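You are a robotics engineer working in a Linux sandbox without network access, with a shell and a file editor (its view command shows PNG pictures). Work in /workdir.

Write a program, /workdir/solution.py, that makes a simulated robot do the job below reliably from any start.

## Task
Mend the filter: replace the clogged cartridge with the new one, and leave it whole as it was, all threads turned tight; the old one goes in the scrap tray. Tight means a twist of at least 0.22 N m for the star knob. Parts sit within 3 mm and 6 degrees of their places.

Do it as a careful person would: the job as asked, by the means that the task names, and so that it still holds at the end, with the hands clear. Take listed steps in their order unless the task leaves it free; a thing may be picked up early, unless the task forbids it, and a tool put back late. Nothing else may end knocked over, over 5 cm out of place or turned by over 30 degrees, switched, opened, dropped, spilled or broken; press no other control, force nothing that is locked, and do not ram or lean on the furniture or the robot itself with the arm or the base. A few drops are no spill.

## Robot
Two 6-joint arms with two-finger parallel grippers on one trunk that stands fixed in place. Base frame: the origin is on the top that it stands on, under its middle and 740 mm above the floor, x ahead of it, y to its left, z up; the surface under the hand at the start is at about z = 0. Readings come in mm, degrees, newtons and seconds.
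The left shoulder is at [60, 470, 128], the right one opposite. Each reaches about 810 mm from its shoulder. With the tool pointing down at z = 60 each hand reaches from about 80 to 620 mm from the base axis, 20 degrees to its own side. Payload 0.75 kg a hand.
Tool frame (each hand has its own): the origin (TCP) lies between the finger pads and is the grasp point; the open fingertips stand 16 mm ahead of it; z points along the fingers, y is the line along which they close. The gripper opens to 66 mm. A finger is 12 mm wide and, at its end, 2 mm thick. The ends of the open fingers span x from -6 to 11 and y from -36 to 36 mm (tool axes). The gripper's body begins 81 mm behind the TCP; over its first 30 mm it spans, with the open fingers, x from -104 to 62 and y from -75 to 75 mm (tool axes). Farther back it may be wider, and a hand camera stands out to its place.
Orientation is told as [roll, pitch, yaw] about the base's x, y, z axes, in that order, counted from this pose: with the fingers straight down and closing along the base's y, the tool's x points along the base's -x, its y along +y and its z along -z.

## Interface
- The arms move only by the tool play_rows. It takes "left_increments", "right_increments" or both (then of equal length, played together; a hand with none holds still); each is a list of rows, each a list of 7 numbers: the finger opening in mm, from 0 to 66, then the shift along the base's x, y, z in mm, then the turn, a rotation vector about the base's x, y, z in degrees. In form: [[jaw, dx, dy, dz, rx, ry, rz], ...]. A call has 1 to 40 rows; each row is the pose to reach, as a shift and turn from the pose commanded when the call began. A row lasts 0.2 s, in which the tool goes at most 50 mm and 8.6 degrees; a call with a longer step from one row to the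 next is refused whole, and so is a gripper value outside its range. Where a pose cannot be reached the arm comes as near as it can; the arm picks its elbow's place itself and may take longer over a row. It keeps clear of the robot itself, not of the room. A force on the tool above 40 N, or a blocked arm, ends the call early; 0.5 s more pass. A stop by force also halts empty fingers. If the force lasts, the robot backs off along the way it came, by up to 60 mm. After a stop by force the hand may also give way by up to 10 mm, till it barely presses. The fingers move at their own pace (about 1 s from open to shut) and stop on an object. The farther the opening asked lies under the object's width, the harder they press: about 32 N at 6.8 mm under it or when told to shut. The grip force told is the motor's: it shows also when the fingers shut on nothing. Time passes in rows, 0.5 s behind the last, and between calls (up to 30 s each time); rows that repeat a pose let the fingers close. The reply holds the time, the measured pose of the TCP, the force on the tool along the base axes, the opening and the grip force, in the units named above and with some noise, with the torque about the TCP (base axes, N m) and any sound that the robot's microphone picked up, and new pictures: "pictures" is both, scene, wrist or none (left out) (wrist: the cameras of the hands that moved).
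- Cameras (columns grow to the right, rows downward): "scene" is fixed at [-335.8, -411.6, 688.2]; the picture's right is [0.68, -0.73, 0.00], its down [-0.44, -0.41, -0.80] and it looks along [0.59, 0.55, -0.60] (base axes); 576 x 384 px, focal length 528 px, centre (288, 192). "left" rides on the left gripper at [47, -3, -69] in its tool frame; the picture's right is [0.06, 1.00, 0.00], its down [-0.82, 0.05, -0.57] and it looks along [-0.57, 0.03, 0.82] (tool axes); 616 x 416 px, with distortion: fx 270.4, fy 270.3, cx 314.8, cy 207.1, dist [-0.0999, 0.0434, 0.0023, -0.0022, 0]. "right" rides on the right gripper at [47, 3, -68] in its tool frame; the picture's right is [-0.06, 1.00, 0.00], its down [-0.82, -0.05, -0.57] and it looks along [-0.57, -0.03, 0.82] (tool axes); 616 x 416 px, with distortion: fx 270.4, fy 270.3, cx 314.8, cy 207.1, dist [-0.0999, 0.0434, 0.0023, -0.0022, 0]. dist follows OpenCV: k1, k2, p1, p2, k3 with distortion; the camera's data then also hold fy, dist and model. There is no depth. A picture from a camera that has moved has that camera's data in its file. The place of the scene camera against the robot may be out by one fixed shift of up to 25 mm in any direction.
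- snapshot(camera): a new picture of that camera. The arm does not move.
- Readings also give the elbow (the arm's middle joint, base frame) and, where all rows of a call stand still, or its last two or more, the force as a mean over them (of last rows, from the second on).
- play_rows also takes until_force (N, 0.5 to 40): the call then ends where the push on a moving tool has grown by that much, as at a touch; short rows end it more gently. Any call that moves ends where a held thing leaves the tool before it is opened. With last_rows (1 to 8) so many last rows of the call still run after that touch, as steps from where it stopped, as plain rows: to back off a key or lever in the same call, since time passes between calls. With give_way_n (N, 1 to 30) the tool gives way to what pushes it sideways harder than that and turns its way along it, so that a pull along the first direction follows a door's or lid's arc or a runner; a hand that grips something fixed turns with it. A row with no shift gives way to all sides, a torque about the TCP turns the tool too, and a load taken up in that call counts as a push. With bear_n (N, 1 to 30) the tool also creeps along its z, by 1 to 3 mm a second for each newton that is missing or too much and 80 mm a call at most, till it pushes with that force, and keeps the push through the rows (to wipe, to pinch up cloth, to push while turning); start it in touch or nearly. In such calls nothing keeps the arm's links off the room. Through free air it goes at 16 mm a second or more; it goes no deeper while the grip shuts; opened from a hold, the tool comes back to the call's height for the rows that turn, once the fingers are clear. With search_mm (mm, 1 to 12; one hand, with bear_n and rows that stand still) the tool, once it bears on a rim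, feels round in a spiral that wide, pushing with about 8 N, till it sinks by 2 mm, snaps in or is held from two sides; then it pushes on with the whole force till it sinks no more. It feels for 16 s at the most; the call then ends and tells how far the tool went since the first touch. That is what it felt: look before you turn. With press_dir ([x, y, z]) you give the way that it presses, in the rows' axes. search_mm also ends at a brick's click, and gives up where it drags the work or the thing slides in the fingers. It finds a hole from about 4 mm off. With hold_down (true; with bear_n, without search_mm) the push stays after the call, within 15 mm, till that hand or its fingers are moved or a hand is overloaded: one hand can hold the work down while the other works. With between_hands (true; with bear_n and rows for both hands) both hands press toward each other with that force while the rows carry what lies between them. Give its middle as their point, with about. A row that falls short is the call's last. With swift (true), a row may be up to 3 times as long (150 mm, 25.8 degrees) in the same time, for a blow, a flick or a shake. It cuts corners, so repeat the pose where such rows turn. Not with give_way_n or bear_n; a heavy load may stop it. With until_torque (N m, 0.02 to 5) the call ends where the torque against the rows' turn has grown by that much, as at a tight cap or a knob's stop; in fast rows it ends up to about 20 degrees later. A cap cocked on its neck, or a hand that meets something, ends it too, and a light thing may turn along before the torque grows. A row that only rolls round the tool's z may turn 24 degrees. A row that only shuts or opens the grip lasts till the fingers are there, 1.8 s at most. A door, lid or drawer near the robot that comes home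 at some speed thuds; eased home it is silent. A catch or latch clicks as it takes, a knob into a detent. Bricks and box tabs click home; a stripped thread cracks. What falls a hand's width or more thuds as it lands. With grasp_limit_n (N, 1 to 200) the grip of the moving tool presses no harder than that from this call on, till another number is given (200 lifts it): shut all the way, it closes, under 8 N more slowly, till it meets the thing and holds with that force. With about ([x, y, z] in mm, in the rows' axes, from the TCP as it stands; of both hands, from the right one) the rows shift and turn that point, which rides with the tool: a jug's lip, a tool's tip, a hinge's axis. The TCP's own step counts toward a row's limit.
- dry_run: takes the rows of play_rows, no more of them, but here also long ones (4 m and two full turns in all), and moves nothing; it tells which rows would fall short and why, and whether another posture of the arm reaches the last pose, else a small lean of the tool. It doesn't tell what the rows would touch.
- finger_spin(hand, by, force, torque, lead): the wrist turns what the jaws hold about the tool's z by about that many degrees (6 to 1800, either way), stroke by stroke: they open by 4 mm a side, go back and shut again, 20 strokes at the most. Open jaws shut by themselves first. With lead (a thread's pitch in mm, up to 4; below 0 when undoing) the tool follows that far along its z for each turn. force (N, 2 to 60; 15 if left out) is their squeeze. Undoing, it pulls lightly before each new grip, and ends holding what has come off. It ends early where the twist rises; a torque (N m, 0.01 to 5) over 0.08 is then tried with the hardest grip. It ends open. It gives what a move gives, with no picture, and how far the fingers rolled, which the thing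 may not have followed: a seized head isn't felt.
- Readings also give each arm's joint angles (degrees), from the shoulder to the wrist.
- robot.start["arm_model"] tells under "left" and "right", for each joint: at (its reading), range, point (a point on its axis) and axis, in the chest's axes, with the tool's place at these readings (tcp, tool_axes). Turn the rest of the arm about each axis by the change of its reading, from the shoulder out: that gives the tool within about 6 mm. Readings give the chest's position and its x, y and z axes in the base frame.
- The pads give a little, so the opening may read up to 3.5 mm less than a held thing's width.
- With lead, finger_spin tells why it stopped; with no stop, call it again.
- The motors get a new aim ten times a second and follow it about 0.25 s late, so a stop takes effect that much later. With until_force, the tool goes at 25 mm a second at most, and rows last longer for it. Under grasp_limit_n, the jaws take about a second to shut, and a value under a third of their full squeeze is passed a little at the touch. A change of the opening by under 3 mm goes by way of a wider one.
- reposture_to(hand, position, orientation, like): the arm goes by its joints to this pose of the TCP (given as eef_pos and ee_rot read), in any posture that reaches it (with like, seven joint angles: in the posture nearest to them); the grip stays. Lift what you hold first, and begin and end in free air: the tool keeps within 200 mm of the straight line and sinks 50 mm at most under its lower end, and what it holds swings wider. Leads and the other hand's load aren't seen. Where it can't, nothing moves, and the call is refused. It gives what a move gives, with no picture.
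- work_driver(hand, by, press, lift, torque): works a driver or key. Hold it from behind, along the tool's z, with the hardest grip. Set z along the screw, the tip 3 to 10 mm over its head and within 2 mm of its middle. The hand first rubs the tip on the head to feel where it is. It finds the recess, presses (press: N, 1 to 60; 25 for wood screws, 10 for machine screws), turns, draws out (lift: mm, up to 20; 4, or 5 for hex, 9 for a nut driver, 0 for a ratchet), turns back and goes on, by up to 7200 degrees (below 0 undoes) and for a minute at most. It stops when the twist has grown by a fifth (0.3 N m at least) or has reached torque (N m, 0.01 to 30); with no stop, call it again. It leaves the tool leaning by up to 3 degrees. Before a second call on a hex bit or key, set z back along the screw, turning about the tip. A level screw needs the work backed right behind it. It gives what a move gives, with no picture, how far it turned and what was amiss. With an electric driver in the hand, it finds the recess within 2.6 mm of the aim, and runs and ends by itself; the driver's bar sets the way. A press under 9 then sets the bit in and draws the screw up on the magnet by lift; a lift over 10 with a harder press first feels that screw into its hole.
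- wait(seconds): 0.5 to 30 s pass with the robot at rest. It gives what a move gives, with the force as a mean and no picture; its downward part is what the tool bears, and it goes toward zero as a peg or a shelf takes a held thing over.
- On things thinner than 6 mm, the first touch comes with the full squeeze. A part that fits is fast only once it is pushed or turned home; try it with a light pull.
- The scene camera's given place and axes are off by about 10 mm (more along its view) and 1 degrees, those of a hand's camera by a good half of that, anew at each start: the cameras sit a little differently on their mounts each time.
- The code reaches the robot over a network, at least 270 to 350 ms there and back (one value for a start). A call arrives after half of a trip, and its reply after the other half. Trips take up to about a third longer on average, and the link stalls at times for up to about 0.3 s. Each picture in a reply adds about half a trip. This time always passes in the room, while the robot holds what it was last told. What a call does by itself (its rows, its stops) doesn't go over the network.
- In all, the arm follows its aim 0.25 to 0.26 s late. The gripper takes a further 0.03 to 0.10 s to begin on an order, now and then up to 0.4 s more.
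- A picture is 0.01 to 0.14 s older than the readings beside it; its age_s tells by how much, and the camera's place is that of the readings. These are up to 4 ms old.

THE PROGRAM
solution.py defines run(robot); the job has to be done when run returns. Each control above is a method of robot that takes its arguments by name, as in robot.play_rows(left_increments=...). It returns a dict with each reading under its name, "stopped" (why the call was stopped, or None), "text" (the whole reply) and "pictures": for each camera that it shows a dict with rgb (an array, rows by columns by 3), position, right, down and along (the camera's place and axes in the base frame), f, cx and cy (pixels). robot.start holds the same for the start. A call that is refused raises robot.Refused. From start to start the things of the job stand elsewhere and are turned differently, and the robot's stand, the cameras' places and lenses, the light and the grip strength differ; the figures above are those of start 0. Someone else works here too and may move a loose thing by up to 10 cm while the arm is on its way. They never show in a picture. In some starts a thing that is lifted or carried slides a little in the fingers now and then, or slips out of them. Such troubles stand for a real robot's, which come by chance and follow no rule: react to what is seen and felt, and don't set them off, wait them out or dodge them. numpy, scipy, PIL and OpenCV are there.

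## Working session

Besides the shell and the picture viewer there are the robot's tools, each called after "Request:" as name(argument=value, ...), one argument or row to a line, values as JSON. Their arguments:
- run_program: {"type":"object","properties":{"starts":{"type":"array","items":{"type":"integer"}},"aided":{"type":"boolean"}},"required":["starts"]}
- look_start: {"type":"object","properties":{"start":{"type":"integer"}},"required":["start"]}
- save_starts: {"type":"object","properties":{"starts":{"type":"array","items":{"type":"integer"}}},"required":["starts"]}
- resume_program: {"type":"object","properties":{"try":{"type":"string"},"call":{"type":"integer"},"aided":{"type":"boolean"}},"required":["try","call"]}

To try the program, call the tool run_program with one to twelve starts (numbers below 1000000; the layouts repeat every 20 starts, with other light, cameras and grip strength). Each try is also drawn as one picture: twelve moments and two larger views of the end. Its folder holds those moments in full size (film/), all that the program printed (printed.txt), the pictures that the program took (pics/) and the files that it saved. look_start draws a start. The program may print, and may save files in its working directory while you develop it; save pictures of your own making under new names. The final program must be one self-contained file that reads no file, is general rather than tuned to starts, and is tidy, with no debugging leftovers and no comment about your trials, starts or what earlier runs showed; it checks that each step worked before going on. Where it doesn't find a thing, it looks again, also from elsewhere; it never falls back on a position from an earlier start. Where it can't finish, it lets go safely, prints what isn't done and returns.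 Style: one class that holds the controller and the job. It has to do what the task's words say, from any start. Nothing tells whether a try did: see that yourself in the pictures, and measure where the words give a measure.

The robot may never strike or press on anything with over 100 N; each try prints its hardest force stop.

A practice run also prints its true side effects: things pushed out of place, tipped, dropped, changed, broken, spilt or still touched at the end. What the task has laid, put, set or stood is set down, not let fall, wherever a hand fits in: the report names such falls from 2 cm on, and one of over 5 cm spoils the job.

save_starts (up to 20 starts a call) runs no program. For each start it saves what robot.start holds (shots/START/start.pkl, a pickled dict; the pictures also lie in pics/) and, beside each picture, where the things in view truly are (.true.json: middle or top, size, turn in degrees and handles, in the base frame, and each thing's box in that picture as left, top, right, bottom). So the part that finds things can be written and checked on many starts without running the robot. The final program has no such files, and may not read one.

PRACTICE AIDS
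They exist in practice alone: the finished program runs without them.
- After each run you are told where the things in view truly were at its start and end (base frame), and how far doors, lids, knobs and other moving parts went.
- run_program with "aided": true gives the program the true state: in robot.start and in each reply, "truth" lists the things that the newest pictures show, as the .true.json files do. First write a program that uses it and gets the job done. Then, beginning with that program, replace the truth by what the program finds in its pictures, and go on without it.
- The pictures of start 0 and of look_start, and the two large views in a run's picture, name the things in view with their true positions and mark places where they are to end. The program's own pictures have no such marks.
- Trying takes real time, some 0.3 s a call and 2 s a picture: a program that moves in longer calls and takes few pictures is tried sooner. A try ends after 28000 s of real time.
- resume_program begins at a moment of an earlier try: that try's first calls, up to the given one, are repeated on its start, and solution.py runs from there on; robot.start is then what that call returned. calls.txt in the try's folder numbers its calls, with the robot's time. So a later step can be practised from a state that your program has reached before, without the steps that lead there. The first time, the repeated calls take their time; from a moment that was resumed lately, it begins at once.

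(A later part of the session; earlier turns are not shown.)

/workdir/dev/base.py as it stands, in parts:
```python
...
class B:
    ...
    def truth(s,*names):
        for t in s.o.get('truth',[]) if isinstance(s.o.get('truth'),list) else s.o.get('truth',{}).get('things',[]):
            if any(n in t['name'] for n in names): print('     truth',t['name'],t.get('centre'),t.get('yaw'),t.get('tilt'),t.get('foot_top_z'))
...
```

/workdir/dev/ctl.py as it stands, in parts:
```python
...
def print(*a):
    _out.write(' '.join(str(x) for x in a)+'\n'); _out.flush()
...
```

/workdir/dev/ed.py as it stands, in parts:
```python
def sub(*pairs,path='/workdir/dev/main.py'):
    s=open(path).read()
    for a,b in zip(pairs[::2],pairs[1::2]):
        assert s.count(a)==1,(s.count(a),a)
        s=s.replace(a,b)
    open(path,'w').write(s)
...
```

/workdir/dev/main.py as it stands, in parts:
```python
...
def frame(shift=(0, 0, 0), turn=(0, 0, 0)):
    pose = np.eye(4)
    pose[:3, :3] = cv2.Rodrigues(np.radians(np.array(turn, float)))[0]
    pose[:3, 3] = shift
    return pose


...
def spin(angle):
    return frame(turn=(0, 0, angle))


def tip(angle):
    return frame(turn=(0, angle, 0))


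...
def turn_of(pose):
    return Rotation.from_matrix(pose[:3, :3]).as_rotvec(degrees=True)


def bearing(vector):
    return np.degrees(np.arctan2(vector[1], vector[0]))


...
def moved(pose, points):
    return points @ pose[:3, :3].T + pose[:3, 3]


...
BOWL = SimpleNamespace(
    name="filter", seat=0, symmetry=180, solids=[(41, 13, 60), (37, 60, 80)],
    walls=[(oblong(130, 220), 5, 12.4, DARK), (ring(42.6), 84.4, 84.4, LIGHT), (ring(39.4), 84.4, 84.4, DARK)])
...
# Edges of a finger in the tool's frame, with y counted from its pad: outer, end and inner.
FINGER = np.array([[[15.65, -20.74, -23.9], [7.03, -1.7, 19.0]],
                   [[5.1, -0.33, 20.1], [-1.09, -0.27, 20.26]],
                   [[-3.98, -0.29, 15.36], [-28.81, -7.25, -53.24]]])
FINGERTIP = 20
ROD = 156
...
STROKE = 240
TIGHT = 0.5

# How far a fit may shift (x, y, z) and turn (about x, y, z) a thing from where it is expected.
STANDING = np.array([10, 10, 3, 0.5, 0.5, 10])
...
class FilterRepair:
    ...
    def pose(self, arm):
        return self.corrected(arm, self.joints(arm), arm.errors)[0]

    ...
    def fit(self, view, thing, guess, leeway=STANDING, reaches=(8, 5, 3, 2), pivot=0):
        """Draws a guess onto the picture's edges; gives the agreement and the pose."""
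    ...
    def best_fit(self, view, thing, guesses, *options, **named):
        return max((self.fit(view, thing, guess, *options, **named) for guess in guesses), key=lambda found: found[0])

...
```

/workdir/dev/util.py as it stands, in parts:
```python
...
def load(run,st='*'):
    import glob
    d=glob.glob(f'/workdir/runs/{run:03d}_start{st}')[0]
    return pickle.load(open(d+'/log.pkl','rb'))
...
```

```bash
cd /workdir/dev; for f in ed.py util.py t1.py t4.py geo.py; do echo "=== $f"; cat $f; done; ls ../runs; ls ../runs/007_start0 | head
```

```text
=== ed.py
def sub(*pairs,path='/workdir/dev/main.py'):
    s=open(path).read()
    for a,b in zip(pairs[::2],pairs[1::2]):
        assert s.count(a)==1,(s.count(a),a)
        s=s.replace(a,b)
    open(path,'w').write(s)
def method(name,text,path='/workdir/dev/main.py'):
    import re
    s=open(path).read()
    m=re.search(r'(    @staticmethod\n)?    def %s\(.*?\n(?=\n    (def |@|# ---)|\n\n\S|\Z)'%name,s,re.S); assert m,name
    open(path,'w').write(s[:m.start()]+text.lstrip('\n')+s[m.end()+(0 if text else 1):])
=== util.py
import numpy as np, pickle, cv2
from PIL import Image
np.set_printoptions(precision=2,suppress=True,linewidth=200)
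def load(run,st='*'):
    import glob
    d=glob.glob(f'/workdir/runs/{run:03d}_start{st}')[0]
    return pickle.load(open(d+'/log.pkl','rb'))
def pics(log,cams=('left','right')):
    return [(i,c,p,o) for i,(n,k,o) in enumerate(log) for c,p in o.get('pictures',{}).items() if c in cams]
def sheet(ims,path,cols=3,labels=None,scale=1):
    if scale!=1: ims=[cv2.resize(i,None,fx=scale,fy=scale,interpolation=cv2.INTER_AREA if scale<1 else cv2.INTER_CUBIC) for i in ims]
    h=max(i.shape[0] for i in ims); w=max(i.shape[1] for i in ims)
    S=np.zeros((h*((len(ims)+cols-1)//cols),w*cols,3),np.uint8)
    for k,i in enumerate(ims):
        y,x=h*(k//cols),w*(k%cols)
        if i.ndim==2: i=np.dstack([i]*3)
        S[y:y+i.shape[0],x:x+i.shape[1]]=i
        if labels: cv2.putText(S,str(labels[k]),(x+4,y+16),0,0.55,(0,255,0),1,cv2.LINE_AA)
    Image.fromarray(S).save(path)
def proj(p,X):
    X=np.atleast_2d(X)-p['position']
    z=X@p['along']; x=X@p['right']/z; y=X@p['down']/z
    if 'dist' in p:
        k1,k2,p1,p2,k3=p['dist']; r2=x*x+y*y; g=1+k1*r2+k2*r2*r2+k3*r2**3
        x,y=x*g+2*p1*x*y+p2*(r2+2*x*x),y*g+p1*(r2+2*y*y)+2*p2*x*y
    return np.c_[p['cx']+p['f']*x,p['cy']+p.get('fy',p['f'])*y]
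def circ(c,r,z,n=48):
    a=np.linspace(0,2*np.pi,n+1); return np.c_[c[0]+r*np.cos(a),c[1]+r*np.sin(a),np.full(n+1,z)]
def poly(pts,n=10):
    pts=np.array(pts,float); return np.vstack([np.linspace(pts[i],pts[(i+1)%len(pts)],n) for i in range(len(pts))])
def draw(im,uv,col=(0,255,0),s=1):
    uv=np.clip(np.nan_to_num(uv),-3000,3000)
    cv2.polylines(im,[np.round(((uv+.5)*s-.5)*16).astype(np.int32)],False,col,1,cv2.LINE_AA,4)
=== t1.py
from main import *
import pickle,time,sys
from util import sheet
np.set_printoptions(precision=1,suppress=True,linewidth=200)
T=pickle.load(open('truth.pkl','rb')); V,MX=pickle.load(open('fing.pkl','rb'))
class Mock:
    def __init__(s,d): s.start=d; s.cur=d
    def snapshot(s,camera): return s.cur
if __name__=='__main__':
  for s in range(int(sys.argv[1]),20,2):
    d=pickle.load(open(f'../shots/{s}/start.pkl','rb')); j=FilterRepair(Mock(d)); v=j.scene_view(); out=[]
    for th,nm in((j.stacked(COVER,KNOB),'oil filter bowl'),(NEW,'new cartridge'),(TRAY,'scrap tray')):
        t=time.time(); sc,p=j.search(v,th,frame((200,0,0)),400)
        out.append('%.2f %s %4.0f %.0fs'%(sc,(p[:2,3]-T[s].get(nm,{'centre':[0,0]})['centre'][:2]).round(),bearing(p[:,0]),time.time()-t))
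    for a in j.arms:
        m=a.mount; j.calibrate_mount(a); e=inv(m)@a.mount; out.append(str(np.r_[e[:3,3],turn_of(e)]-MX[(s,a.name)]))
    print(s,' | '.join(out),flush=True)
=== t4.py
from t1 import *
from util import load,pics
np.set_printoptions(precision=2)
E=[];ims=[]
for st in [(0,3,6),(9,14,11)][int(sys.argv[1])]:
    log=load(3,st); m=Mock(log[0][2]); j=FilterRepair(m); c=[t for t in log[0][2]['truth'] if t['name']=='star knob'][0]['centre'][:2]
    for a in j.arms:
        m.cur=j.now=log[0][2]; j.calibrate_mount(a); j.where['filter']=frame([c[0]+20,c[1]-20,0]); S=[];sc=[]
        for i,h,p,o in pics(log)[2:]:
            if h!=a.name or o[h+'_gripper_width']<20: continue
            m.cur=j.now=o; v=j.hand_view(a); s,pose=j.sight_filter(v); sc.append(s)
            if s>.3: S.append((j.joints(a),inv(v.camera)@pose)); mf=j.learn_errors(a,S)
        print(st,a.name,'score',np.array(sc),'\n   misfit',mf.round(1),'\n   err',a.errors,j.where['filter'][:2,3]-c,flush=True)
        E.append((st,a.name,a.mount,a.errors,S,j.where['filter']))
pickle.dump(E,open(f'cal{sys.argv[1]}.pkl','wb'))
=== geo.py
from util import *
import fing, ctl, builtins
OUT=pickle.load(open('kin3.pkl','rb'))
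def views(run,n0):
    log=load(run,0); k=ctl.K.__new__(ctl.K); k.chest=np.array([0,0,128.1]); V={}
    for i,(n,kw,o) in enumerate(log):
        if 'clock' in o: k.now=o
        for h,p in o.get('pictures',{}).items():
            if h=='scene' or i==0: continue
            t,R=k.pose(h); m=fing.cam(p,h,OUT[(0,h)][6:12]); m['position']=t+R@m['position']
            for a in('right','down','along'): m[a]=R@m[a]
            V[i+n0]=m
    return V
def crop(p,X,half,s,rings,c):
    u=proj(p,X)[0].round().astype(int); im=cv2.resize(p['rgb'],None,fx=s,fy=s,interpolation=cv2.INTER_CUBIC)
    for r,z in rings:
        for v in proj(p,circ(c,r,z,36)): cv2.circle(im,tuple(np.round((v+.5)*s-.5).astype(int)),1,(0,255,0),-1)
    im=np.pad(im,((half*s,)*2,(half*s,)*2,(0,0)))
    return im[u[1]*s:(u[1]+2*half)*s,u[0]*s:(u[0]+2*half)*s][::-1,::-1]
if __name__=='__main__':
    V={**views(7,0),**views(8,93),**views(9,215)}
    cv=[(4.75,142),(20,142),(20,122),(33,122),(39,115),(44,84),(4,155)]
    ca=[(27,90),(27,85),(8,90),(5,87),(27,0)]
    sheet([crop(V[78],[240.5,-50,120],110,3,cv,[240.6,-50.3]),crop(V[103],[332,-529,40],82,4,[(r,z-77) for r,z in cv[:-1]],[332,-529]),
      crop(V[151],[225,-269,60],110,3,ca,[225,-269]),crop(V[141],[241,-51,90],82,4,[(42,80),(38,80),(4,155)],[241,-51]),
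      crop(V[93],[240,-50,170],82,4,[(r,z+92.5) for r,z in cv[:-1]]+[(38,170),(42,80),(27,112)],[240.5,-50]),crop(V[53],[150,224,20],110,3,[],[0,0])],'/tmp/a.png',3)
002_start0
003_start0
003_start11
003_start14
003_start3
003_start6
003_start9
004_start0
005_start0
006_start0
006_start3
007_start0
008_start0
009_start0
010_start0
011_start0
calls.txt
film
film.png
log.pkl
out.txt
pics
printed.txt
solution.py
states.pkl
```

```bash
cd /workdir/dev; ls ../runs/007_start0/pics | head -20; head -20 ../runs/007_start0/calls.txt | cut -c1-220; cat ../runs/007_start0/pics/$(ls ../runs/007_start0/pics | grep json | sed -n 5p) | head -c 900; cat > t5.py <<'E'
from t1 import *
np.set_printoptions(precision=2)
E=pickle.load(open('cal0.pkl','rb'))+pickle.load(open('cal1.pkl','rb'))
D=[]
for st,h,mount,err,S,w in E:
    true=mount@frame(err[7:10],err[10:]); d=true@inv(mount); side=1 if h=='left' else -1
    nom=frame((47.1, -2.8 * side, -68.8))@ spin(-3.43 * side) @ tip(-35.12) @ spin(90)
    e=true@inv(nom)
    print(st,h,d[:3,3],turn_of(d),'true pos',true[:3,3],'rot vs nom',turn_of(e)); D.append(np.r_[d[:3,3],turn_of(d),true[:3,3],turn_of(e)]*np.tile([1,side,1,side,1,side],2))
D=np.array(D); print(np.median(D,0),'\n',D.std(0))
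E
python t5.py
```

```text
000_left.json
000_left.png
000_right.json
000_right.png
000_scene.json
000_scene.png
012_right.json
012_right.png
071_right.json
071_right.png
072_left.json
072_left.png
074_right.json
074_right.png
078_right.json
078_right.png
086_right.json
086_right.png
089_right.json
089_right.png
1 0.9 s reposture_to
2 1.9 s reposture_to
3 6.9 s play_rows
4 11.2 s play_rows
5 12.4 s play_rows
6 14.5 s play_rows
7 17.3 s play_rows
8 18.6 s play_rows
9 18.9 s snapshot
10 20.9 s play_rows
11 23.9 s play_rows
12 25.5 s play_rows
13 28.5 s play_rows
14 29.9 s play_rows
15 32.9 s play_rows
16 34.6 s play_rows
17 37.6 s play_rows
18 38.9 s play_rows
19 41.9 s play_rows
20 43.1 s play_rows
{"position": [284.0, -41.5, 284.0], "right": [0.015, -0.9996, 0.0226], "down": [-0.8651, -0.0016, 0.5015], "along": [-0.5013, -0.0272, -0.8648], "f": 270.4, "cx": 314.8, "cy": 207.1, "fy": 270.3, "dist": [-0.0999, 0.0434, 0.0023, -0.0022, 0], "model": "radial", "age_s": 0.037}0 left [ 1.29  0.42 -1.53] [ 0.34 -0.02 -0.12] true pos [ 46.44   0.49 -73.15] rot vs nom [ 0.44 -0.15 -0.42]
0 right [ 0.84 -0.11 -1.86] [-0.05  0.07  0.04] true pos [ 46.92   3.32 -75.02] rot vs nom [ 0.2  -0.27 -0.04]
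3 left [ 0.72  0.59 -2.33] [ 0.44  0.25 -0.13] true pos [ 42.73  -8.02 -66.51] rot vs nom [0.31 0.17 0.15]
3 right [ 0.85 -0.36 -1.84] [-0.35  0.09  0.11] true pos [ 47.18  -0.71 -68.4 ] rot vs nom [-0.13 -0.17  0.31]
6 left [ 0.76 -0.32 -2.23] [-0.18  0.27  0.09] true pos [ 46.27  -6.9  -80.32] rot vs nom [ 0.01  0.4  -0.6 ]
6 right [ 0.68 -0.03 -2.46] [-0.15  0.22  0.02] true pos [ 48.51  -0.17 -70.17] rot vs nom [ 0.18  0.5  -0.06]
9 left [ 0.87  0.48 -2.95] [ 0.57  0.55 -0.19] true pos [ 50.1   -4.56 -77.55] rot vs nom [0.77 1.21 0.16]
9 right [ 0.59 -0.4  -2.17] [-0.4   0.16  0.08] true pos [ 40.36  -0.73 -67.45] rot vs nom [-0.18 -0.02 -0.2 ]
14 left [ 0.88  0.08 -1.19] [ 0.16  0.16 -0.03] true pos [ 47.7   -4.59 -66.06] rot vs nom [ 0.14 -0.15 -0.03]
14 right [ 0.57  0.42 -3.5 ] [ 0.28  0.25 -0.11] true pos [ 48.66   3.61 -74.25] rot vs nom [ 0.39 -0.    0.23]
11 left [ 0.86  0.12 -1.76] [ 0.15  0.15 -0.05] true pos [ 45.58  -2.26 -67.1 ] rot vs nom [-0.08 -0.04 -0.26]
11 right [ 0.76 -0.42 -1.83] [-0.49  0.19  0.14] true pos [ 48.33   3.26 -66.99] rot vs nom [-0.44  0.12  0.23]
[  0.8    0.24  -2.01   0.25   0.17  -0.07  47.05  -3.29 -69.29   0.14  -0.01  -0.13] 
 [0.18 0.3  0.6  0.25 0.13 0.09 2.58 2.83 4.63 0.31 0.39 0.25]
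```

```bash
cd /workdir/dev; python - <<'E'
from main import *
print(moved(frame((0.8,0,-2.0),(0,0.17,0)),FINGER).round(2).tolist())
E
```

```text
[[[16.38, -20.74, -25.95], [7.89, -1.7, 16.98]], [[5.96, -0.33, 18.08], [-0.23, -0.27, 18.26]], [[-3.13, -0.29, 13.37], [-28.17, -7.25, -55.15]]]
```

```bash
cd /workdir/dev; python - <<'E'
from ed import *
sub('''FINGER = np.array([[[15.65, -20.74, -23.9], [7.03, -1.7, 19.0]],
                   [[5.1, -0.33, 20.1], [-1.09, -0.27, 20.26]],
                   [[-3.98, -0.29, 15.36], [-28.81, -7.25, -53.24]]])
FINGERTIP = 20''','''FINGER = np.array([[[16.38, -20.74, -25.95], [7.89, -1.7, 16.98]],
                   [[5.96, -0.33, 18.08], [-0.23, -0.27, 18.26]],
                   [[-3.13, -0.29, 13.37], [-28.17, -7.25, -55.15]]])
FINGERTIP = 18''','TIGHT = 0.5\n','TIGHT = 0.5\nFOUND = 0.28\n')
E
cat > wrap.py <<'E'


import pickle, time, traceback, copy
np.set_printoptions(precision=1, suppress=True, linewidth=200)
OUTF = open("out.txt", "w")


def strip(o):
    o = dict(o)
    o["pictures"] = {c: {k: v for k, v in p.items() if k != "rgb"} for c, p in (o.get("pictures") or {}).items()}
    return o


class Tap:
    def __init__(s, robot):
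        s.r, s.start, s.Refused = robot, robot.start, robot.Refused
        s.log, s.clock, s.truth = [("start", {}, strip(robot.start))], 0, {}

    def __getattr__(s, name):
        def call(**kw):
            try:
                o = getattr(s.r, name)(**kw)
            except s.Refused as e:
                print("REFUSED", name, e, file=OUTF, flush=True)
                raise
            s.log.append((name, kw, strip(o)))
            s.clock = o.get("clock", s.clock)
            if o.get("stopped") or o.get("heard"):
                print(f"   !! #{len(s.log) - 1} stopped={o.get('stopped')} heard={o.get('heard')}", file=OUTF, flush=True)
            if o.get("pictures"):
                s.truth = {t["name"]: t for t in o.get("truth") or []}
            return o
        return call


TRUE = {"filter": "oil filter bowl", "knob": "star knob", "tray": "scrap tray", "cover": "filter cover"}


def short(x):
    if isinstance(x, SimpleNamespace):
        return getattr(x, "name", "view")
    if isinstance(x, np.ndarray) and x.shape == (4, 4):
        z = x[:3, 2] * np.sign(x[2, 2])
        return f"{x[:3, 3]}t{np.degrees(z[:2])}b{bearing(x[:, 0]):.0f}"
    if isinstance(x, (tuple, list)):
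        return "(" + ",".join(short(y) for y in x[:6]) + ")"
    if isinstance(x, (float, np.floating)):
        return f"{x:.2f}"
    return str(x)


class Dev(FilterRepair):
    depth = 0
    fits = []
    states = []

    def say(self, text):
        print(f"#{len(self.robot.log) - 1:4d} {self.robot.clock:5.0f}s " + "  " * self.depth + text, file=OUTF, flush=True)

    def view_of(self, picture, camera, blanks=()):
        view = super().view_of(picture, camera, blanks)
        view.meta = (len(self.robot.log) - 1, camera, blanks)
        return view

    def feel(self, arm):
        n = self.now
        return (f"{short(self.pose(arm))} F{np.array(n[arm.name + '_contact_force'])} Tz {n[arm.name + '_wrist_torque'][2]:.2f}"
                f" w {n[arm.name + '_gripper_width']:.1f}")


def traced(name, enter):
    def method(self, *a, **k):
        args = ",".join(short(x) for x in a if short(x) != "view" and not (name in ("best_fit", "learn_errors") and isinstance(x, list)))
        if name == "persist":
            Dev.states.append((len(self.robot.log) - 1, copy.deepcopy({k: v for k, v in vars(self).items() if k not in ("robot", "now")})))
        if enter:
            self.say(f"{name}({args})")
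        self.depth += 1
        try:
            r = getattr(FilterRepair, name)(self, *a, **k)
        except Exception as e:
            self.depth -= 1
            self.say(f"{name} RAISED {type(e).__name__} {e}")
            raise
        self.depth -= 1
        if not enter:
            extra = ""
            if name in ("search", "check_hold", "locate_rod"):
                thing = a[1] if name == "search" else a[0].held if name == "check_hold" else BOWL
                t = self.robot.truth.get(TRUE.get(thing.name, thing.name))
                if name == "locate_rod":
                    extra = " " + short(self.where["filter"])
                if t:
                    extra += f"  TRUE {np.array(t.get('centre', t.get('top')))}"
                if name == "check_hold":
                    extra += f" sc {self.last_score:.2f} hold {short(a[0].hold)} F{np.array(self.now[a[0].name + '_contact_force'])}"
            elif a and hasattr(a[0], "axes") and r is None:
                r = self.feel(a[0])
            self.say(f"{name}({args}) -> {short(r)}{extra}")
        if name in ("search", "best_fit"):
            self.last_score = r[0]
        if name == "search":
            Dev.fits.append((name, a[0].meta, a[1:], k, r, self.robot.truth))
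        return r
    setattr(Dev, name, method)


def logged_fit(self, view, thing, guess, *a, **k):
    r = FilterRepair.fit(self, view, thing, guess, *a, **k)
    if traceback.extract_stack(limit=2)[0].name != "<genexpr>":
        self.last_score = r[0]
        Dev.fits.append(("fit", view.meta, (thing, guess, *a), k, r, self.robot.truth))
    return r


def logged_best(self, view, thing, guesses, *a, **k):
    r = FilterRepair.best_fit(self, view, thing, guesses, *a, **k)
    if traceback.extract_stack(limit=2)[0].name != "search":
        self.last_score = r[0]
        Dev.fits.append(("best_fit", view.meta, (thing, guesses, *a), k, r, self.robot.truth))
    return r


Dev.fit, Dev.best_fit = logged_fit, logged_best
LEAVES = "search check_hold locate_rod learn_errors go align roll set_jaws ease free_spot nudge".split()
QUIET = ("describe_arm chain solve joints corrected pose joints_for easy facing upright send play slack view_of scene_view hand_view "
         "project sample outline expect slopes agreement match fit best_fit stacked lookout leads near_filter grasp_for grip_pose has "
         "check_width carrying knob_rise twist travel sight_filter look_again regrip run").split()
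for name_, value_ in list(vars(FilterRepair).items()):
    if callable(value_) and not isinstance(value_, staticmethod) and not name_.startswith("_") and name_ not in QUIET:
        traced(name_, name_ not in LEAVES)


def run(robot):
    tap = Tap(robot)
    try:
        Dev(tap).run()
    except Exception:
        traceback.print_exc(file=OUTF)
        print(traceback.format_exc()[-900:])
    finally:
        OUTF.flush()
        print("clock", tap.clock, "calls", len(tap.log), "cpu", round(time.process_time()))
        pickle.dump(dict(log=tap.log, fits=Dev.fits, states=Dev.states), open("dev.pkl", "wb"))
E
cat > mk.sh <<'E'
cat /workdir/dev/main.py /workdir/dev/wrap.py > /workdir/solution.py && cd /tmp && python -c "
import sys; sys.path.insert(0,'/workdir'); sys.dont_write_bytecode=True; import solution"
E
sh mk.sh; python - <<'E'
import pickle
T=pickle.load(open('/workdir/dev/truth.pkl','rb')); 
for k,v in T[0].items(): print(k,v)
E
```

```text
new cartridge {'name': 'new cartridge', 'centre': [225.0, -269.0, 45.0], 'size': [54.0, 54.0, 90.0], 'yaw': -105.0, 'tilt': 0, 'foot_top_z': [0.0, 90.0], 'box': [-14, -13, 46, 42]}
filter cover {'name': 'filter cover', 'centre': [240.0, -50.0, 110.0], 'size': [88.0, 88.0, 65.0], 'yaw': -90.0, 'tilt': 0, 'foot_top_z': [77.0, 142.0], 'box': [118, -4, 222, 96]}
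star knob {'name': 'star knob', 'centre': [240.0, -50.0, 157.0], 'size': [38.0, 44.0, 30.0], 'yaw': -90.0, 'tilt': 0, 'foot_top_z': [142.0, 172.0], 'box': [81, 6, 158, 82]}
filter scrap {'name': 'filter scrap', 'top': [150.0, 224.0, 4.0], 'size': [164.0, 134.0], 'yaw': -55.0}
oil filter bowl {'name': 'oil filter bowl', 'centre': [240.0, -50.0, 78.0], 'size': [220.0, 130.0, 156.0], 'yaw': -90.0, 'tilt': 0, 'foot_top_z': [0.0, 156.0], 'box': [99, -5, 298, 110]}
scrap tray {'name': 'scrap tray', 'centre': [150.0, 224.0, 18.0], 'size': [170.0, 140.0, 35.0], 'yaw': -55.0, 'tilt': 0, 'foot_top_z': [0.0, 35.0], 'box': [369, -4, 549, 79]}
oil filter leaflet {'name': 'oil filter leaflet', 'centre': [535.0, -46.0, 133.0], 'size': [420.0, 193.0, 265.0], 'yaw': -102.0, 'tilt': 0, 'foot_top_z': [0.0, 265.0], 'box': [-17, 154, 361, 432]}
```

Request:
run_program(
  starts=[0],
  aided=true,
)

```text
start 0: the program ran to its end; ended at 265 s after 132 calls; force stops 0; side effects: filter knob is still touched; picture: runs/012_start0/film.png
truly, at the start (base frame, mm): new cartridge middle [225.0, -269.0, 45.0], turned -105.0 degrees; filter cover middle [240.0, -50.0, 110.0], turned -90.0 degrees; star knob middle [240.0, -50.0, 157.0], turned -90.0 degrees; filter scrap top [150.0, 224.0, 4.0], turned -55.0 degrees; oil filter bowl middle [240.0, -50.0, 78.0], turned -90.0 degrees; scrap tray middle [150.0, 224.0, 18.0], turned -55.0 degrees; oil filter leaflet middle [535.0, -46.0, 133.0], turned -102.0 degrees
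truly, at the end (base frame, mm): new cartridge middle [225.0, -269.0, 45.0], turned -105.0 degrees; filter cover middle [240.0, -50.0, 110.0], turned -90.0 degrees; star knob middle [239.0, -50.0, 181.0], turned 25.0 degrees; filter scrap top [150.0, 224.0, 4.0], turned -55.0 degrees; oil filter bowl middle [240.0, -50.0, 78.0], turned -90.0 degrees; oil filter leaflet middle [535.0, -46.0, 133.0], turned -102.0 degrees; scrap tray middle [150.0, 224.0, 18.0], turned -55.0 degrees
knob: the right hand cannot reach [ 333. -546.  193.]
knob: the right hand cannot reach [ 333. -546.  193.]
knob: the right hand cannot reach [ 333. -546.  193.]
knob: the right hand cannot reach [ 333. -546.  193.]
knob: the right hand cannot reach [ 333. -546.  193.]
knob: the right hand cannot reach [ 333. -546.  193.]
Stopped: the knob went wrong time and again. Not done: take off the knob, take off the cover, put the clogged cartridge in the tray, fit the new cartridge, refit the cover, tighten the knob.
The right hand is not clear: the right hand cannot reach [ 333. -546.  193.].
clock 264.0 calls 133 cpu 27
```

```bash
cd /workdir; ls runs/012_start0; cut -c1-250 runs/012_start0/out.txt | sed 's/  */ /g' | head -165
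```

```text
calls.txt
dev.pkl
film
film.png
out.txt
pics
printed.txt
solution.py
# 0 0s survey()
# 1 0s settle(left)
# 2 2s rest(left)
# 3 7s go(left,[280. 470. 290.]t[-0. -0.]b180) -> [278. 469.1 289.6]t[0.5 0.2]b180 F[ 2.7 -0.2 1.5] Tz -0.01 w 66.0
# 3 7s calibrate_mount(left)
# 4 7s settle(right)
# 5 9s rest(right)
# 6 13s go(right,[ 280. -470. 290.]t[-0. -0.]b180) -> [ 279.3 -468.9 289.4]t[ 0.3 -0.2]b-180 F[3. 0.6 2.8] Tz -0.05 w 66.0
# 6 13s calibrate_mount(right)
# 8 13s search(filter,[200. 0. 0.]t[0. 0.]b0,240) -> (0.50,[247.5 -31.9 -4.2]t[-0.3 -0.1]b-0)
# 8 13s search(filter,[200. 0. 0.]t[0. 0.]b0,240) -> (0.49,[247.5 -32. -4. ]t[-0.4 -0.1]b180)
# 8 13s search(new cartridge,[200. 0. 0.]t[0. 0.]b0,400) -> (0.68,[ 229. -250.8 -1.4]t[-0.2 -0.1]b-3) TRUE [ 225. -269. 45.]
# 8 13s search(new cartridge,[200. 0. 0.]t[0. 0.]b0,400) -> (0.68,[ 229.2 -250.9 -1.7]t[-0.2 -0. ]b1) TRUE [ 225. -269. 45.]
# 8 13s calibrate(left,((100,230,0,0),(170,300,0,0),(140,165,15,0)))
# 9 27s go(left,[212.5 61.8 230. ]t[-0. 0.]b110) -> [213.7 61.3 230.4]t[-0.2 0. ]b111 F[-2.2 6.1 -3.2] Tz -0.03 w 66.0
# 10 27s search(knob,[246.7 -32.1 137.8]t[-0.3 -0.1]b-0,100) -> (0.74,[244.3 -51.2 136.5]t[-0.2 -0.2]b56) TRUE [240. -50. 157.]
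# 10 27s learn_errors(left) -> [0.]
# 11 30s go(left,[202. 57. 250.]t[3. 1.5]b110) -> [202.3 56.2 249.7]t[3. 1.6]b110 F[-2.7 6.4 -2.8] Tz 0.00 w 66.0
# 12 32s go(left,[176.1 104.9 300. ]t[-0. 0.]b108) -> [175.6 106.4 298.9]t[-0. -0.4]b108 F[ 1.3 -5.2 3.1] Tz -0.04 w 66.0
# 13 32s search(knob,[227.7 -57.1 142. ]t[0. 0.]b-2,100) -> (0.72,[226. -58.2 141.1]t[ 0. -0.]b58) TRUE [240. -50. 157.]
# 13 32s learn_errors(left) -> [0.7 0.8]
# 14 36s go(left,[188.1 77.1 165. ]t[-4.6 14.1]b108) -> [189.1 77.4 168.5]t[-4.5 14.4]b108 F[ 0.5 -1.8 2.6] Tz 0.02 w 66.0
# 15 36s search(knob,[231.4 -56. 142. ]t[0. 0.]b-0,100) -> (0.66,[232.7 -55.7 142.5]t[-0.1 0.2]b0) TRUE [240. -50. 157.]
# 15 36s learn_errors(left) -> [1.3 1.3 1.4]
# 15 36s rest(left)
# 16 40s go(left,[190. 79.1 250. ]t[-4.8 14.1]b107) -> [189.2 77.9 251. ]t[-4.8 14.3]b107 F[-0.5 1.4 -3.4] Tz -0.01 w 66.0
# 17 45s go(left,[280. 470. 290.]t[-0. -0.]b180) -> [280.1 470.2 291.3]t[-0.2 -0.2]b180 F[-3.1 -0.3 -3.3] Tz 0.00 w 66.0
# 17 45s map_room(left)
# 18 45s calibrate(right,((100,230,0,0),(170,300,0,0),(140,165,15,0),(10,205,0,80),(10,205,0,-80),(0,205,0,0)))
# 19 51s go(right,[ 193.3 -146.3 230. ]t[-0. -0.]b-112) -> [ 195.3 -144.5 231.6]t[-0.3 -0.3]b-112 F[-2. -4.2 -3.1] Tz 0.02 w 66.0
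# 20 51s search(knob,[231.4 -53.8 142. ]t[0. 0.]b-1,100) -> (0.63,[244.1 -45.1 143. ]t[-0.2 0.1]b6) TRUE [240. -50. 157.]
# 20 51s learn_errors(right) -> [0.1]
# 21 54s go(right,[ 177.2 -139.9 250. ]t[ 4.9 -1.6]b-113) -> [ 177.5 -139.3 250.9]t[ 4.7 -1.8]b-112 F[-2.1 -4.7 -3.3] Tz 0.02 w 66.0
# 22 56s go(right,[ 161.3 -197.6 300. ]t[-0. -0.]b-110) -> [ 162.1 -197.7 299.2]t[-0.1 0.3]b-110 F[2.6 4.9 1.7] Tz 0.08 w 66.0
# 23 56s search(knob,[220.6 -38.2 142. ]t[0. 0.]b5,100) -> (0.69,[218.3 -38.8 141. ]t[0. 0.1]b3) TRUE [240. -50. 157.]
# 23 56s learn_errors(right) -> [0.5 0.4]
# 24 60s go(right,[ 175. -169. 165.]t[ -5.3 -13.9]b-111) -> [ 174. -169. 164.8]t[ -5. -13.8]b-111 F[-0.6 0.3 2.9] Tz -0.04 w 66.0
# 25 60s search(knob,[224.9 -38.3 142. ]t[0. 0.]b2,100) -> (0.57,[223.9 -39.1 143.1]t[-0. -0.3]b3) TRUE [240. -50. 157.]
# 25 60s learn_errors(right) -> [1.2 1.6 1.7]
# 26 63s go(right,[ 173.1 -170.6 205. ]t[ -4.9 -13.6]b-111) -> [ 173.6 -170.8 205.3]t[ -4.8 -13.7]b-111 F[ 0.5 1.5 -2.4] Tz 0.04 w 66.0
# 27 68s go(right,[220.2 -50.4 205. ]t[ 0. -0.]b-31) -> [220.8 -50.4 204.7]t[-0. 0.2]b-31 F[-0.2 -1.9 -1. ] Tz -0.04 w 66.0
# 28 68s search(knob,[223.8 -41. 142. ]t[0. 0.]b2,100) -> (0.78,[225.2 -40.5 142.4]t[-0. -0.1]b2) TRUE [240. -50. 157.]
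# 28 68s learn_errors(right) -> [1.1 2. 2.3 1.2]
# 30 80s go(right,[221. -49.4 205. ]t[-0. 0.]b169) -> [220.8 -46.5 204.9]t[ 0.1 -0.3]b169 F[-0.4 -0.6 0.6] Tz 0.02 w 66.0
# 31 80s search(knob,[224.6 -40. 142. ]t[0. 0.]b2,100) -> (0.81,[225.4 -40.2 142.5]t[ 0.1 -0. ]b2) TRUE [240. -50. 157.]
# 31 80s learn_errors(right) -> [1.1 2.1 2.6 1.4 1.2]
# 32 86s go(right,[225.3 -39.9 205. ]t[-0. -0.]b-111) -> [226.7 -39.7 205.2]t[-0.1 0.1]b-111 F[ 0. -1.7 -0.7] Tz -0.02 w 66.0
# 33 86s search(knob,[225.3 -39.9 142. ]t[0. 0.]b2,100) -> (0.80,[225.5 -39.7 142.5]t[ 0. -0.]b2) TRUE [240. -50. 157.]
# 33 86s learn_errors(right) -> [1.1 2.2 2.8 1.3 0.9 1.1]
# 33 86s rest(right)
# 34 90s go(right,[226.8 -39.6 250. ]t[-0.1 0.1]b-111) -> [227.2 -39.1 250.5]t[-0.2 -0. ]b-111 F[-3.7 -8.1 -4.7] Tz 0.03 w 66.0
# 35 96s go(right,[ 280. -470. 290.]t[-0. -0.]b180) -> [ 280.4 -469.2 291. ]t[-0.1 -0.2]b-180 F[-2.5 -0.1 -3.1] Tz 0.00 w 66.0
# 35 96s map_room(right)
# 36 96s find(right,new cartridge)
# 37 100s go(right,[ 201.5 -286.5 205. ]t[-0. -0.]b-128) -> [ 201.9 -287.2 205. ]t[-0. -0.1]b-128 F[-0.2 -0.8 0.9] Tz -0.02 w 66.0
# 38 100s search(new cartridge,[ 229. -250.8 0. ]t[-0.2 -0.1]b-3,120) -> (0.73,[ 216.7 -259. -0.3]t[-0. 0.2]b-1) TRUE [ 225. -269. 45.]
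# 39 102s go(right,[ 189.9 -295.1 205. ]t[-0. -0.]b-127) -> [ 190.8 -295.7 204.8]t[0.1 0.1]b-127 F[3. 2.8 0.5] Tz 0.00 w 66.0
# 40 102s search(new cartridge,[ 216.7 -259. 0. ]t[-0. 0.2]b-1,120) -> (0.70,[ 217.3 -258.4 -1.4]t[-0.1 -0. ]b0) TRUE [ 225. -269. 45.]
# 40 102s rest(left)
# 41 105s go(left,[280. 470. 290.]t[-0. -0.]b180) -> [280.5 470.4 290.5]t[-0. -0.1]b180 F[3.4 0.6 3. ] Tz 0.00 w 66.0
# 41 105s persist(<bound method traced.<locals>.method of <<run_path>.Dev object at 0x7f62857b57f0>>,right,knob)
# 41 105s park(right,knob)
# 41 105s pick_up(right,knob)
# 41 105s in_filter(right,knob)
# 41 105s find_filter(right,(cover))
# 41 105s find(right,filter)
# 42 109s go(right,[221.8 -49.1 205. ]t[-0. -0.]b-111) -> [221.8 -47.4 204.3]t[-0.1 0.5]b-111 F[-2.4 -5.3 -3.4] Tz 0.03 w 66.0
# 43 109s search(filter,[225.4 -39.7 0. ]t[0. 0.]b2,120) -> (0.29,[225.4 -39.8 -0.1]t[0.1 0.1]b2) TRUE [240. -50. 78.]
# 44 109s locate_rod((cover)) -> 0.32 [225.3 -40.2 -0.3]t[0. 0.]b2 TRUE [240. -50. 78.]
# 44 109s search(knob,[225.3 -40.2 145.7]t[0. 0.]b2,10) -> (0.79,[225.4 -40. 142. ]t[0. 0.1]b2) TRUE [240. -50. 157.]
# 44 109s locate_rod((cover,knob)) -> 0.45 [225.3 -40.2 -0.4]t[0. 0.]b2 TRUE [240. -50. 78.]
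# 44 109s unscrew(right)
# 44 109s approach(right,knob,-120.00)
# 45 119s go(right,[225.4 -40. 205. ]t[-0. 0.]b122) -> [225.9 -39.9 205. ]t[0. 0.2]b122 F[-2.7 -5.4 -3.3] Tz 0.02 w 66.0
# 46 119s search(knob,[225.4 -40. 142. ]t[0. 0.1]b2,10) -> (0.81,[225.5 -39.5 142.1]t[-0. 0.]b2) TRUE [240. -50. 157.]
# 46 119s align(right,[225.5 -39.5 205. ]t[-0. 0.]b122) -> [225.9 -39.9 205. ]t[0. 0.2]b122 F[-2.7 -5.4 -3.3] Tz 0.02 w 66.0
# 47 122s go(right,[225.5 -39.5 169.1]t[-0. 0.]b122) -> [225.5 -39.3 166.9]t[0.1 0. ]b122 F[1.4 2.5 3.1] Tz -0.01 w 66.0
# 47 122s close_on(right,knob,-120.00)
# 48 122s search(knob,[225.5 -39.5 142.1]t[-0. 0.]b2,10) -> (0.79,[225.5 -39.6 141.7]t[ 0.1 -0.1]b62) TRUE [240. -50. 157.]
# 48 122s align(right,[225.5 -39.6 168.7]t[-0. 0.]b122) -> [225.5 -39.3 166.9]t[0.1 0. ]b122 F[1.4 2.5 3.1] Tz -0.01 w 66.0
# 49 125s set_jaws(right,0) -> [225.3 -39.3 166.6]t[0.1 0. ]b122 F[0.1 0.8 2.3] Tz 0.02 w 36.9
# 50 128s roll(right,240) -> [225.7 -39.6 167.5]t[ 0.2 -0.1]b1 F[0.8 2.7 3.9] Tz -0.03 w 36.9
# 51 130s set_jaws(right,56) -> [225.6 -39.5 167.4]t[ 0.2 -0. ]b2 F[-0.5 -2.8 0.4] Tz -0.03 w 55.8
# 52 133s roll(right,-240) -> [224.4 -39.7 167.2]t[0.2 0. ]b122 F[-0.1 0.9 2. ] Tz 0.02 w 55.8
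# 52 133s close_on(right,knob,-120.00)
# 53 133s search(knob,[225.5 -39.6 141.7]t[ 0.1 -0.1]b62,10) -> (0.78,[225.3 -39.8 142.6]t[ 0.1 -0.1]b2) TRUE [240. -50. 158.]
# 54 135s go(right,[225.3 -39.8 169.6]t[-0. 0.]b122) -> [226.5 -39.4 169. ]t[-0.2 0.1]b122 F[-1. -1.7 -2.4] Tz 0.00 w 55.8
# 55 136s nudge(right,[225.3 -39.8 169.6]t[-0. 0.]b122) -> [225. -40.1 169.5]t[0.2 0.3]b121 F[-0.3 -3.8 -2.8] Tz 0.02 w 55.8
# 55 136s align(right,[225.3 -39.8 169.6]t[-0. 0.]b122) -> [225. -40.1 169.5]t[0.2 0.3]b121 F[-0.3 -3.8 -2.8] Tz 0.02 w 55.8
# 56 138s set_jaws(right,0) -> [225.5 -39.7 169.6]t[0.3 0. ]b121 F[-2.1 -3.1 -0.3] Tz 0.04 w 36.9
# 57 141s roll(right,240) -> [225.5 -39.7 170.5]t[0.2 0. ]b1 F[-1.1 -3. 0.2] Tz -0.03 w 36.9
# 58 142s set_jaws(right,56) -> [225.6 -38.9 170.6]t[ 0.2 -0.1]b1 F[0.4 1.5 0.6] Tz -0.05 w 55.8
# 59 146s roll(right,-240) -> [225.4 -38.8 170.8]t[ 0.2 -0.1]b122 F[-1. -0.5 -1.5] Tz 0.02 w 55.8
# 59 146s close_on(right,knob,-120.00)
# 60 146s search(knob,[225.3 -39.8 142.6]t[ 0.1 -0.1]b2,10) -> (0.78,[225.6 -39.5 143.3]t[ 0.1 -0.1]b61) TRUE [240. -50. 159.]
# 60 146s align(right,[225.6 -39.5 170.3]t[-0. 0.]b121) -> [225.4 -38.8 170.8]t[ 0.2 -0.1]b122 F[-1. -0.5 -1.5] Tz 0.02 w 55.8
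# 61 148s set_jaws(right,0) -> [225.3 -39. 171. ]t[ 0.2 -0. ]b122 F[-1.5 -1.1 0.2] Tz -0.05 w 36.9
# 62 151s roll(right,240) -> [225.9 -39.8 171.7]t[0.1 0.1]b1 F[-0.7 -1.8 0.9] Tz -0.03 w 36.9
# 63 152s set_jaws(right,56) -> [225.4 -39.6 171.8]t[ 0.4 -0.1]b1 F[-1.3 -3. -2.6] Tz 0.00 w 56.1
# 64 155s roll(right,-240) -> [225.8 -39.5 172.1]t[ 0.2 -0.1]b122 F[-0.2 1.3 0.3] Tz -0.05 w 56.1
# 64 155s close_on(right,knob,-120.00)
# 65 155s search(knob,[225.6 -39.5 143.3]t[ 0.1 -0.1]b61,10) -> (0.78,[225.5 -39.8 144. ]t[ 0.1 -0.1]b0) TRUE [240. -50. 159.]
# 65 155s align(right,[225.5 -39.8 171. ]t[-0. 0.]b120) -> [225.8 -39.5 172.1]t[ 0.2 -0.1]b122 F[-0.2 1.3 0.3] Tz -0.05 w 56.1
# 66 158s set_jaws(right,0) -> [225.4 -39.5 172.1]t[0.1 0. ]b121 F[-1.6 -2.5 -0.2] Tz 0.00 w 37.2
# 67 161s roll(right,240) -> [225.6 -39.8 173.1]t[ 0.3 -0.1]b1 F[0.6 2.2 2.9] Tz -0.02 w 37.2
# 68 162s set_jaws(right,56) -> [226.1 -39.2 173.1]t[ 0.1 -0.2]b1 F[1.6 0.5 0.3] Tz -0.04 w 56.1
# 69 165s roll(right,-240) -> [225.8 -39.3 173.2]t[ 0.2 -0.2]b122 F[ 0.4 -0.5 -0.3] Tz -0.02 w 56.1
# 69 165s close_on(right,knob,-120.00)
# 70 165s search(knob,[225.5 -39.8 144. ]t[ 0.1 -0.1]b0,10) -> (0.79,[225.4 -39.6 145.1]t[ 0.1 -0.1]b-1) TRUE [240. -50. 160.]
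# 70 165s align(right,[225.4 -39.6 172.1]t[-0. 0.]b119) -> [225.8 -39.3 173.2]t[ 0.2 -0.2]b122 F[ 0.4 -0.5 -0.3] Tz -0.02 w 56.1
# 71 168s set_jaws(right,0) -> [225.7 -39.8 173.2]t[0.1 0. ]b122 F[-0.7 -0.3 0.6] Tz 0.00 w 37.2
# 72 171s roll(right,240) -> [225.3 -39.7 174.2]t[ 0.3 -0.1]b1 F[ 0.5 -1.7 3.9] Tz -0.06 w 37.2
# 73 172s set_jaws(right,56) -> [226.1 -38.7 173.9]t[ 0. -0.4]b1 F[-0.4 0.9 0.4] Tz 0.01 w 56.1
# 74 175s roll(right,-240) -> [225.8 -38.9 173.9]t[ 0.1 -0.3]b122 F[-0.4 1.3 0.9] Tz -0.04 w 56.1
# 74 175s close_on(right,knob,-120.00)
# 75 175s search(knob,[225.4 -39.6 145.1]t[ 0.1 -0.1]b-1,10) -> (0.79,[225.5 -39.7 145.8]t[ 0.1 -0.1]b-1) TRUE [240. -50. 161.]
# 76 177s go(right,[225.5 -39.7 172.8]t[-0. 0.]b119) -> [225.7 -39.9 173.4]t[-0.1 0.1]b119 F[1.1 2.8 1.5] Tz -0.01 w 56.1
# 76 177s align(right,[225.5 -39.7 172.8]t[-0. 0.]b119) -> [225.7 -39.9 173.4]t[-0.1 0.1]b119 F[1.1 2.8 1.5] Tz -0.01 w 56.1
# 77 179s set_jaws(right,0) -> [225.8 -40.4 173.1]t[-0.2 0.2]b119 F[2.4 5.9 4.4] Tz -0.03 w 36.9
# 78 182s roll(right,240) -> [224.5 -39.7 173.9]t[-0. -0.]b-2 F[0.5 1.9 6.3] Tz 0.00 w 36.9
# 79 184s set_jaws(right,56) -> [224.9 -39.9 173.7]t[-0.1 0. ]b-1 F[0. 1. 1.4] Tz 0.03 w 55.8
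# 80 187s roll(right,-240) -> [224.4 -41.2 172.2]t[-0. 0.5]b119 F[0. 0.1 0.7] Tz -0.02 w 55.8
# 80 187s close_on(right,knob,-120.00)
# 81 187s search(knob,[225.5 -39.7 145.8]t[ 0.1 -0.1]b-1,10) -> (0.78,[225.6 -39.9 146.7]t[ 0.1 -0.1]b58) TRUE [240. -50. 162.]
# 82 189s nudge(right,[225.6 -39.9 173.7]t[-0. 0.]b118) -> [225.1 -40. 171.7]t[-0.2 0.1]b119 F[0.8 1.6 0.8] Tz -0.02 w 55.8
# 82 189s align(right,[225.6 -39.9 173.7]t[-0. 0.]b118) -> [225.1 -40. 171.7]t[-0.2 0.1]b119 F[0.8 1.6 0.8] Tz -0.02 w 55.8
# 83 190s set_jaws(right,0) -> [225.8 -40.2 171.8]t[-0.5 0.3]b119 F[0.2 0.9 3.4] Tz -0.03 w 36.9
# 84 193s roll(right,240) -> [224.7 -39.5 172.2]t[-0.3 -0.1]b-2 F[-1.6 -1.3 2.9] Tz -0.04 w 36.9
# 85 195s set_jaws(right,56) -> [225.7 -40. 172.2]t[-0.6 -0.1]b-1 F[1.3 2.4 2.4] Tz -0.03 w 55.8
# 86 198s roll(right,-240) -> [226. -40.5 171.9]t[-0.5 -0. ]b119 F[-1.3 -1.5 0.1] Tz 0.00 w 55.8
# 86 198s close_on(right,knob,-120.00)
# 87 198s search(knob,[225.6 -39.9 146.7]t[ 0.1 -0.1]b58,10) -> (0.78,[225.7 -39.7 147.4]t[ 0.1 -0.1]b-2) TRUE [240. -50. 163.]
# 88 200s go(right,[225.7 -39.7 174.4]t[-0. 0.]b118) -> [225.7 -40.1 173.8]t[0.2 0.1]b118 F[-2. -6.6 -1.8] Tz 0.03 w 55.8
# 88 200s align(right,[225.7 -39.7 174.4]t[-0. 0.]b118) -> [225.7 -40.1 173.8]t[0.2 0.1]b118 F[-2. -6.6 -1.8] Tz 0.03 w 55.8
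# 89 201s set_jaws(right,0) -> [225.5 -39.9 173.7]t[0.3 0.2]b117 F[-3.3 -7.6 -0.7] Tz 0.05 w 36.9
# 90 204s roll(right,240) -> [225.2 -39.7 174.4]t[0.3 0.2]b-3 F[-3.5 -6. 1. ] Tz -0.02 w 36.9
# 91 206s set_jaws(right,56) -> [225.5 -39.5 174.8]t[0.3 0.1]b-3 F[-2.3 -4.5 -0.8] Tz -0.01 w 55.8
# 92 209s roll(right,-240) -> [226.2 -39.1 173.9]t[0.3 0.2]b118 F[-1.9 -5.2 -1.9] Tz 0.03 w 55.8
# 92 209s close_on(right,knob,-120.00)
# 93 209s search(knob,[225.7 -39.7 147.4]t[ 0.1 -0.1]b-2,10) -> (0.78,[226. -39.8 148.2]t[ 0.1 -0.1]b57) TRUE [240. -50. 164.]
# 93 209s align(right,[226. -39.8 175.2]t[-0. 0.]b117) -> [226.2 -39.1 173.9]t[0.3 0.2]b118 F[-1.9 -5.2 -1.9] Tz 0.03 w 55.8
# 94 211s set_jaws(right,0) -> [225.5 -39.1 173.9]t[0.2 0.3]b117 F[-3.1 -6.5 -0.3] Tz 0.01 w 36.9
# 95 214s roll(right,240) -> [226.1 -39.7 174.8]t[0.2 0.4]b-3 F[-2.4 -5.4 1.1] Tz -0.02 w 36.9
# 96 215s set_jaws(right,56) -> [225.5 -38.8 174.8]t[0.5 0.1]b-2 F[-1.3 -3.3 -1.2] Tz -0.03 w 56.1
# 97 218s roll(right,-240) -> [227.2 -37.9 174. ]t[ 0.1 -0.1]b118 F[-1.9 -3.1 -1.4] Tz 0.02 w 56.1
# 97 218s close_on(right,knob,-120.00)
# 98 218s search(knob,[226. -39.8 148.2]t[ 0.1 -0.1]b57,10) -> (0.77,[225.7 -39.6 148.9]t[0.1 0.1]b56) TRUE [240. -50. 164.]
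# 99 220s nudge(right,[225.7 -39.6 175.9]t[-0. 0.]b116) -> [225.4 -40. 174.6]t[0.7 0.5]b118 F[-2.2 -6.9 -0.8] Tz 0.04 w 56.1
# 99 220s align(right,[225.7 -39.6 175.9]t[-0. 0.]b116) -> [225.4 -40. 174.6]t[0.7 0.5]b118 F[-2.2 -6.9 -0.8] Tz 0.04 w 56.1
# 100 222s set_jaws(right,0) -> [225.9 -39.8 174.6]t[0.6 0.5]b118 F[ 0.3 -1.9 0.7] Tz 0.01 w 36.9
# 101 225s roll(right,240) -> [225.8 -39.6 175. ]t[0.7 0.5]b-3 F[-2.3 -2.7 0. ] Tz 0.00 w 36.9
# 102 226s set_jaws(right,56) -> [225.7 -39.6 175. ]t[0.7 0.4]b-3 F[0. 0.2 1.3] Tz 0.00 w 56.1
# 103 229s roll(right,-240) -> [225.4 -39.1 174.3]t[0.7 0.3]b118 F[0.5 1.5 1. ] Tz -0.01 w 56.1
# 103 229s close_on(right,knob,-120.00)
# 104 229s search(knob,[225.7 -39.6 148.9]t[0.1 0.1]b56,10) -> (0.79,[225.7 -39.7 149.1]t[ 0.1 -0.1]b-4) TRUE [240. -50. 165.]
# 104 229s align(right,[225.7 -39.7 176.1]t[-0. 0.]b116) -> [225.4 -39.1 174.3]t[0.7 0.3]b118 F[0.5 1.5 1. ] Tz -0.01 w 56.1
# 105 232s set_jaws(right,0) -> [225.4 -39.1 174.2]t[0.7 0.3]b117 F[1.2 2.4 3.7] Tz -0.01 w 36.9
# 106 235s roll(right,240) -> [226.3 -39.8 174.7]t[0.8 0.4]b-3 F[1.2 1. 0.5] Tz 0.03 w 36.9
# 107 237s go(right,[226.3 -39.8 179.7]t[0.8 0.4]b-3) -> [225.9 -39. 180.8]t[0.7 0.4]b-3 F[-2.1 -4.8 -3.7] Tz 0.02 w 36.9
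# 107 237s lift(right)
# 108 239s go(right,[225.9 -39. 193.1]t[0.7 0.4]b-3,8) -> [226.1 -38.3 194.4]t[0.7 0.2]b-2 F[-1.9 -3.1 -3.2] Tz -0.01 w 36.9
# 109 239s check_hold(right) -> [224.4 -38.4 168.9]t[1.2 1. ]b177 TRUE [240. -49. 185.] sc 0.63 hold [-1.3 0.1 25.5]t[-0.5 0.8]b-179 F[-1.9 -3.1 -3.2]
# 110 239s search(new cartridge,[ 217.3 -258.4 0. ]t[-0.1 -0. ]b0,125) -> (0.68,[ 211.5 -257.8 -1.3]t[0.1 0.2]b3) TRUE [ 225. -269. 45.]
# 110 239s free_spot(right) -> [ 334. -546. 0.]t[0. 0.]b0
# 110 239s go RAISED RuntimeError the right hand cannot reach [ 333. -546. 193.]
```

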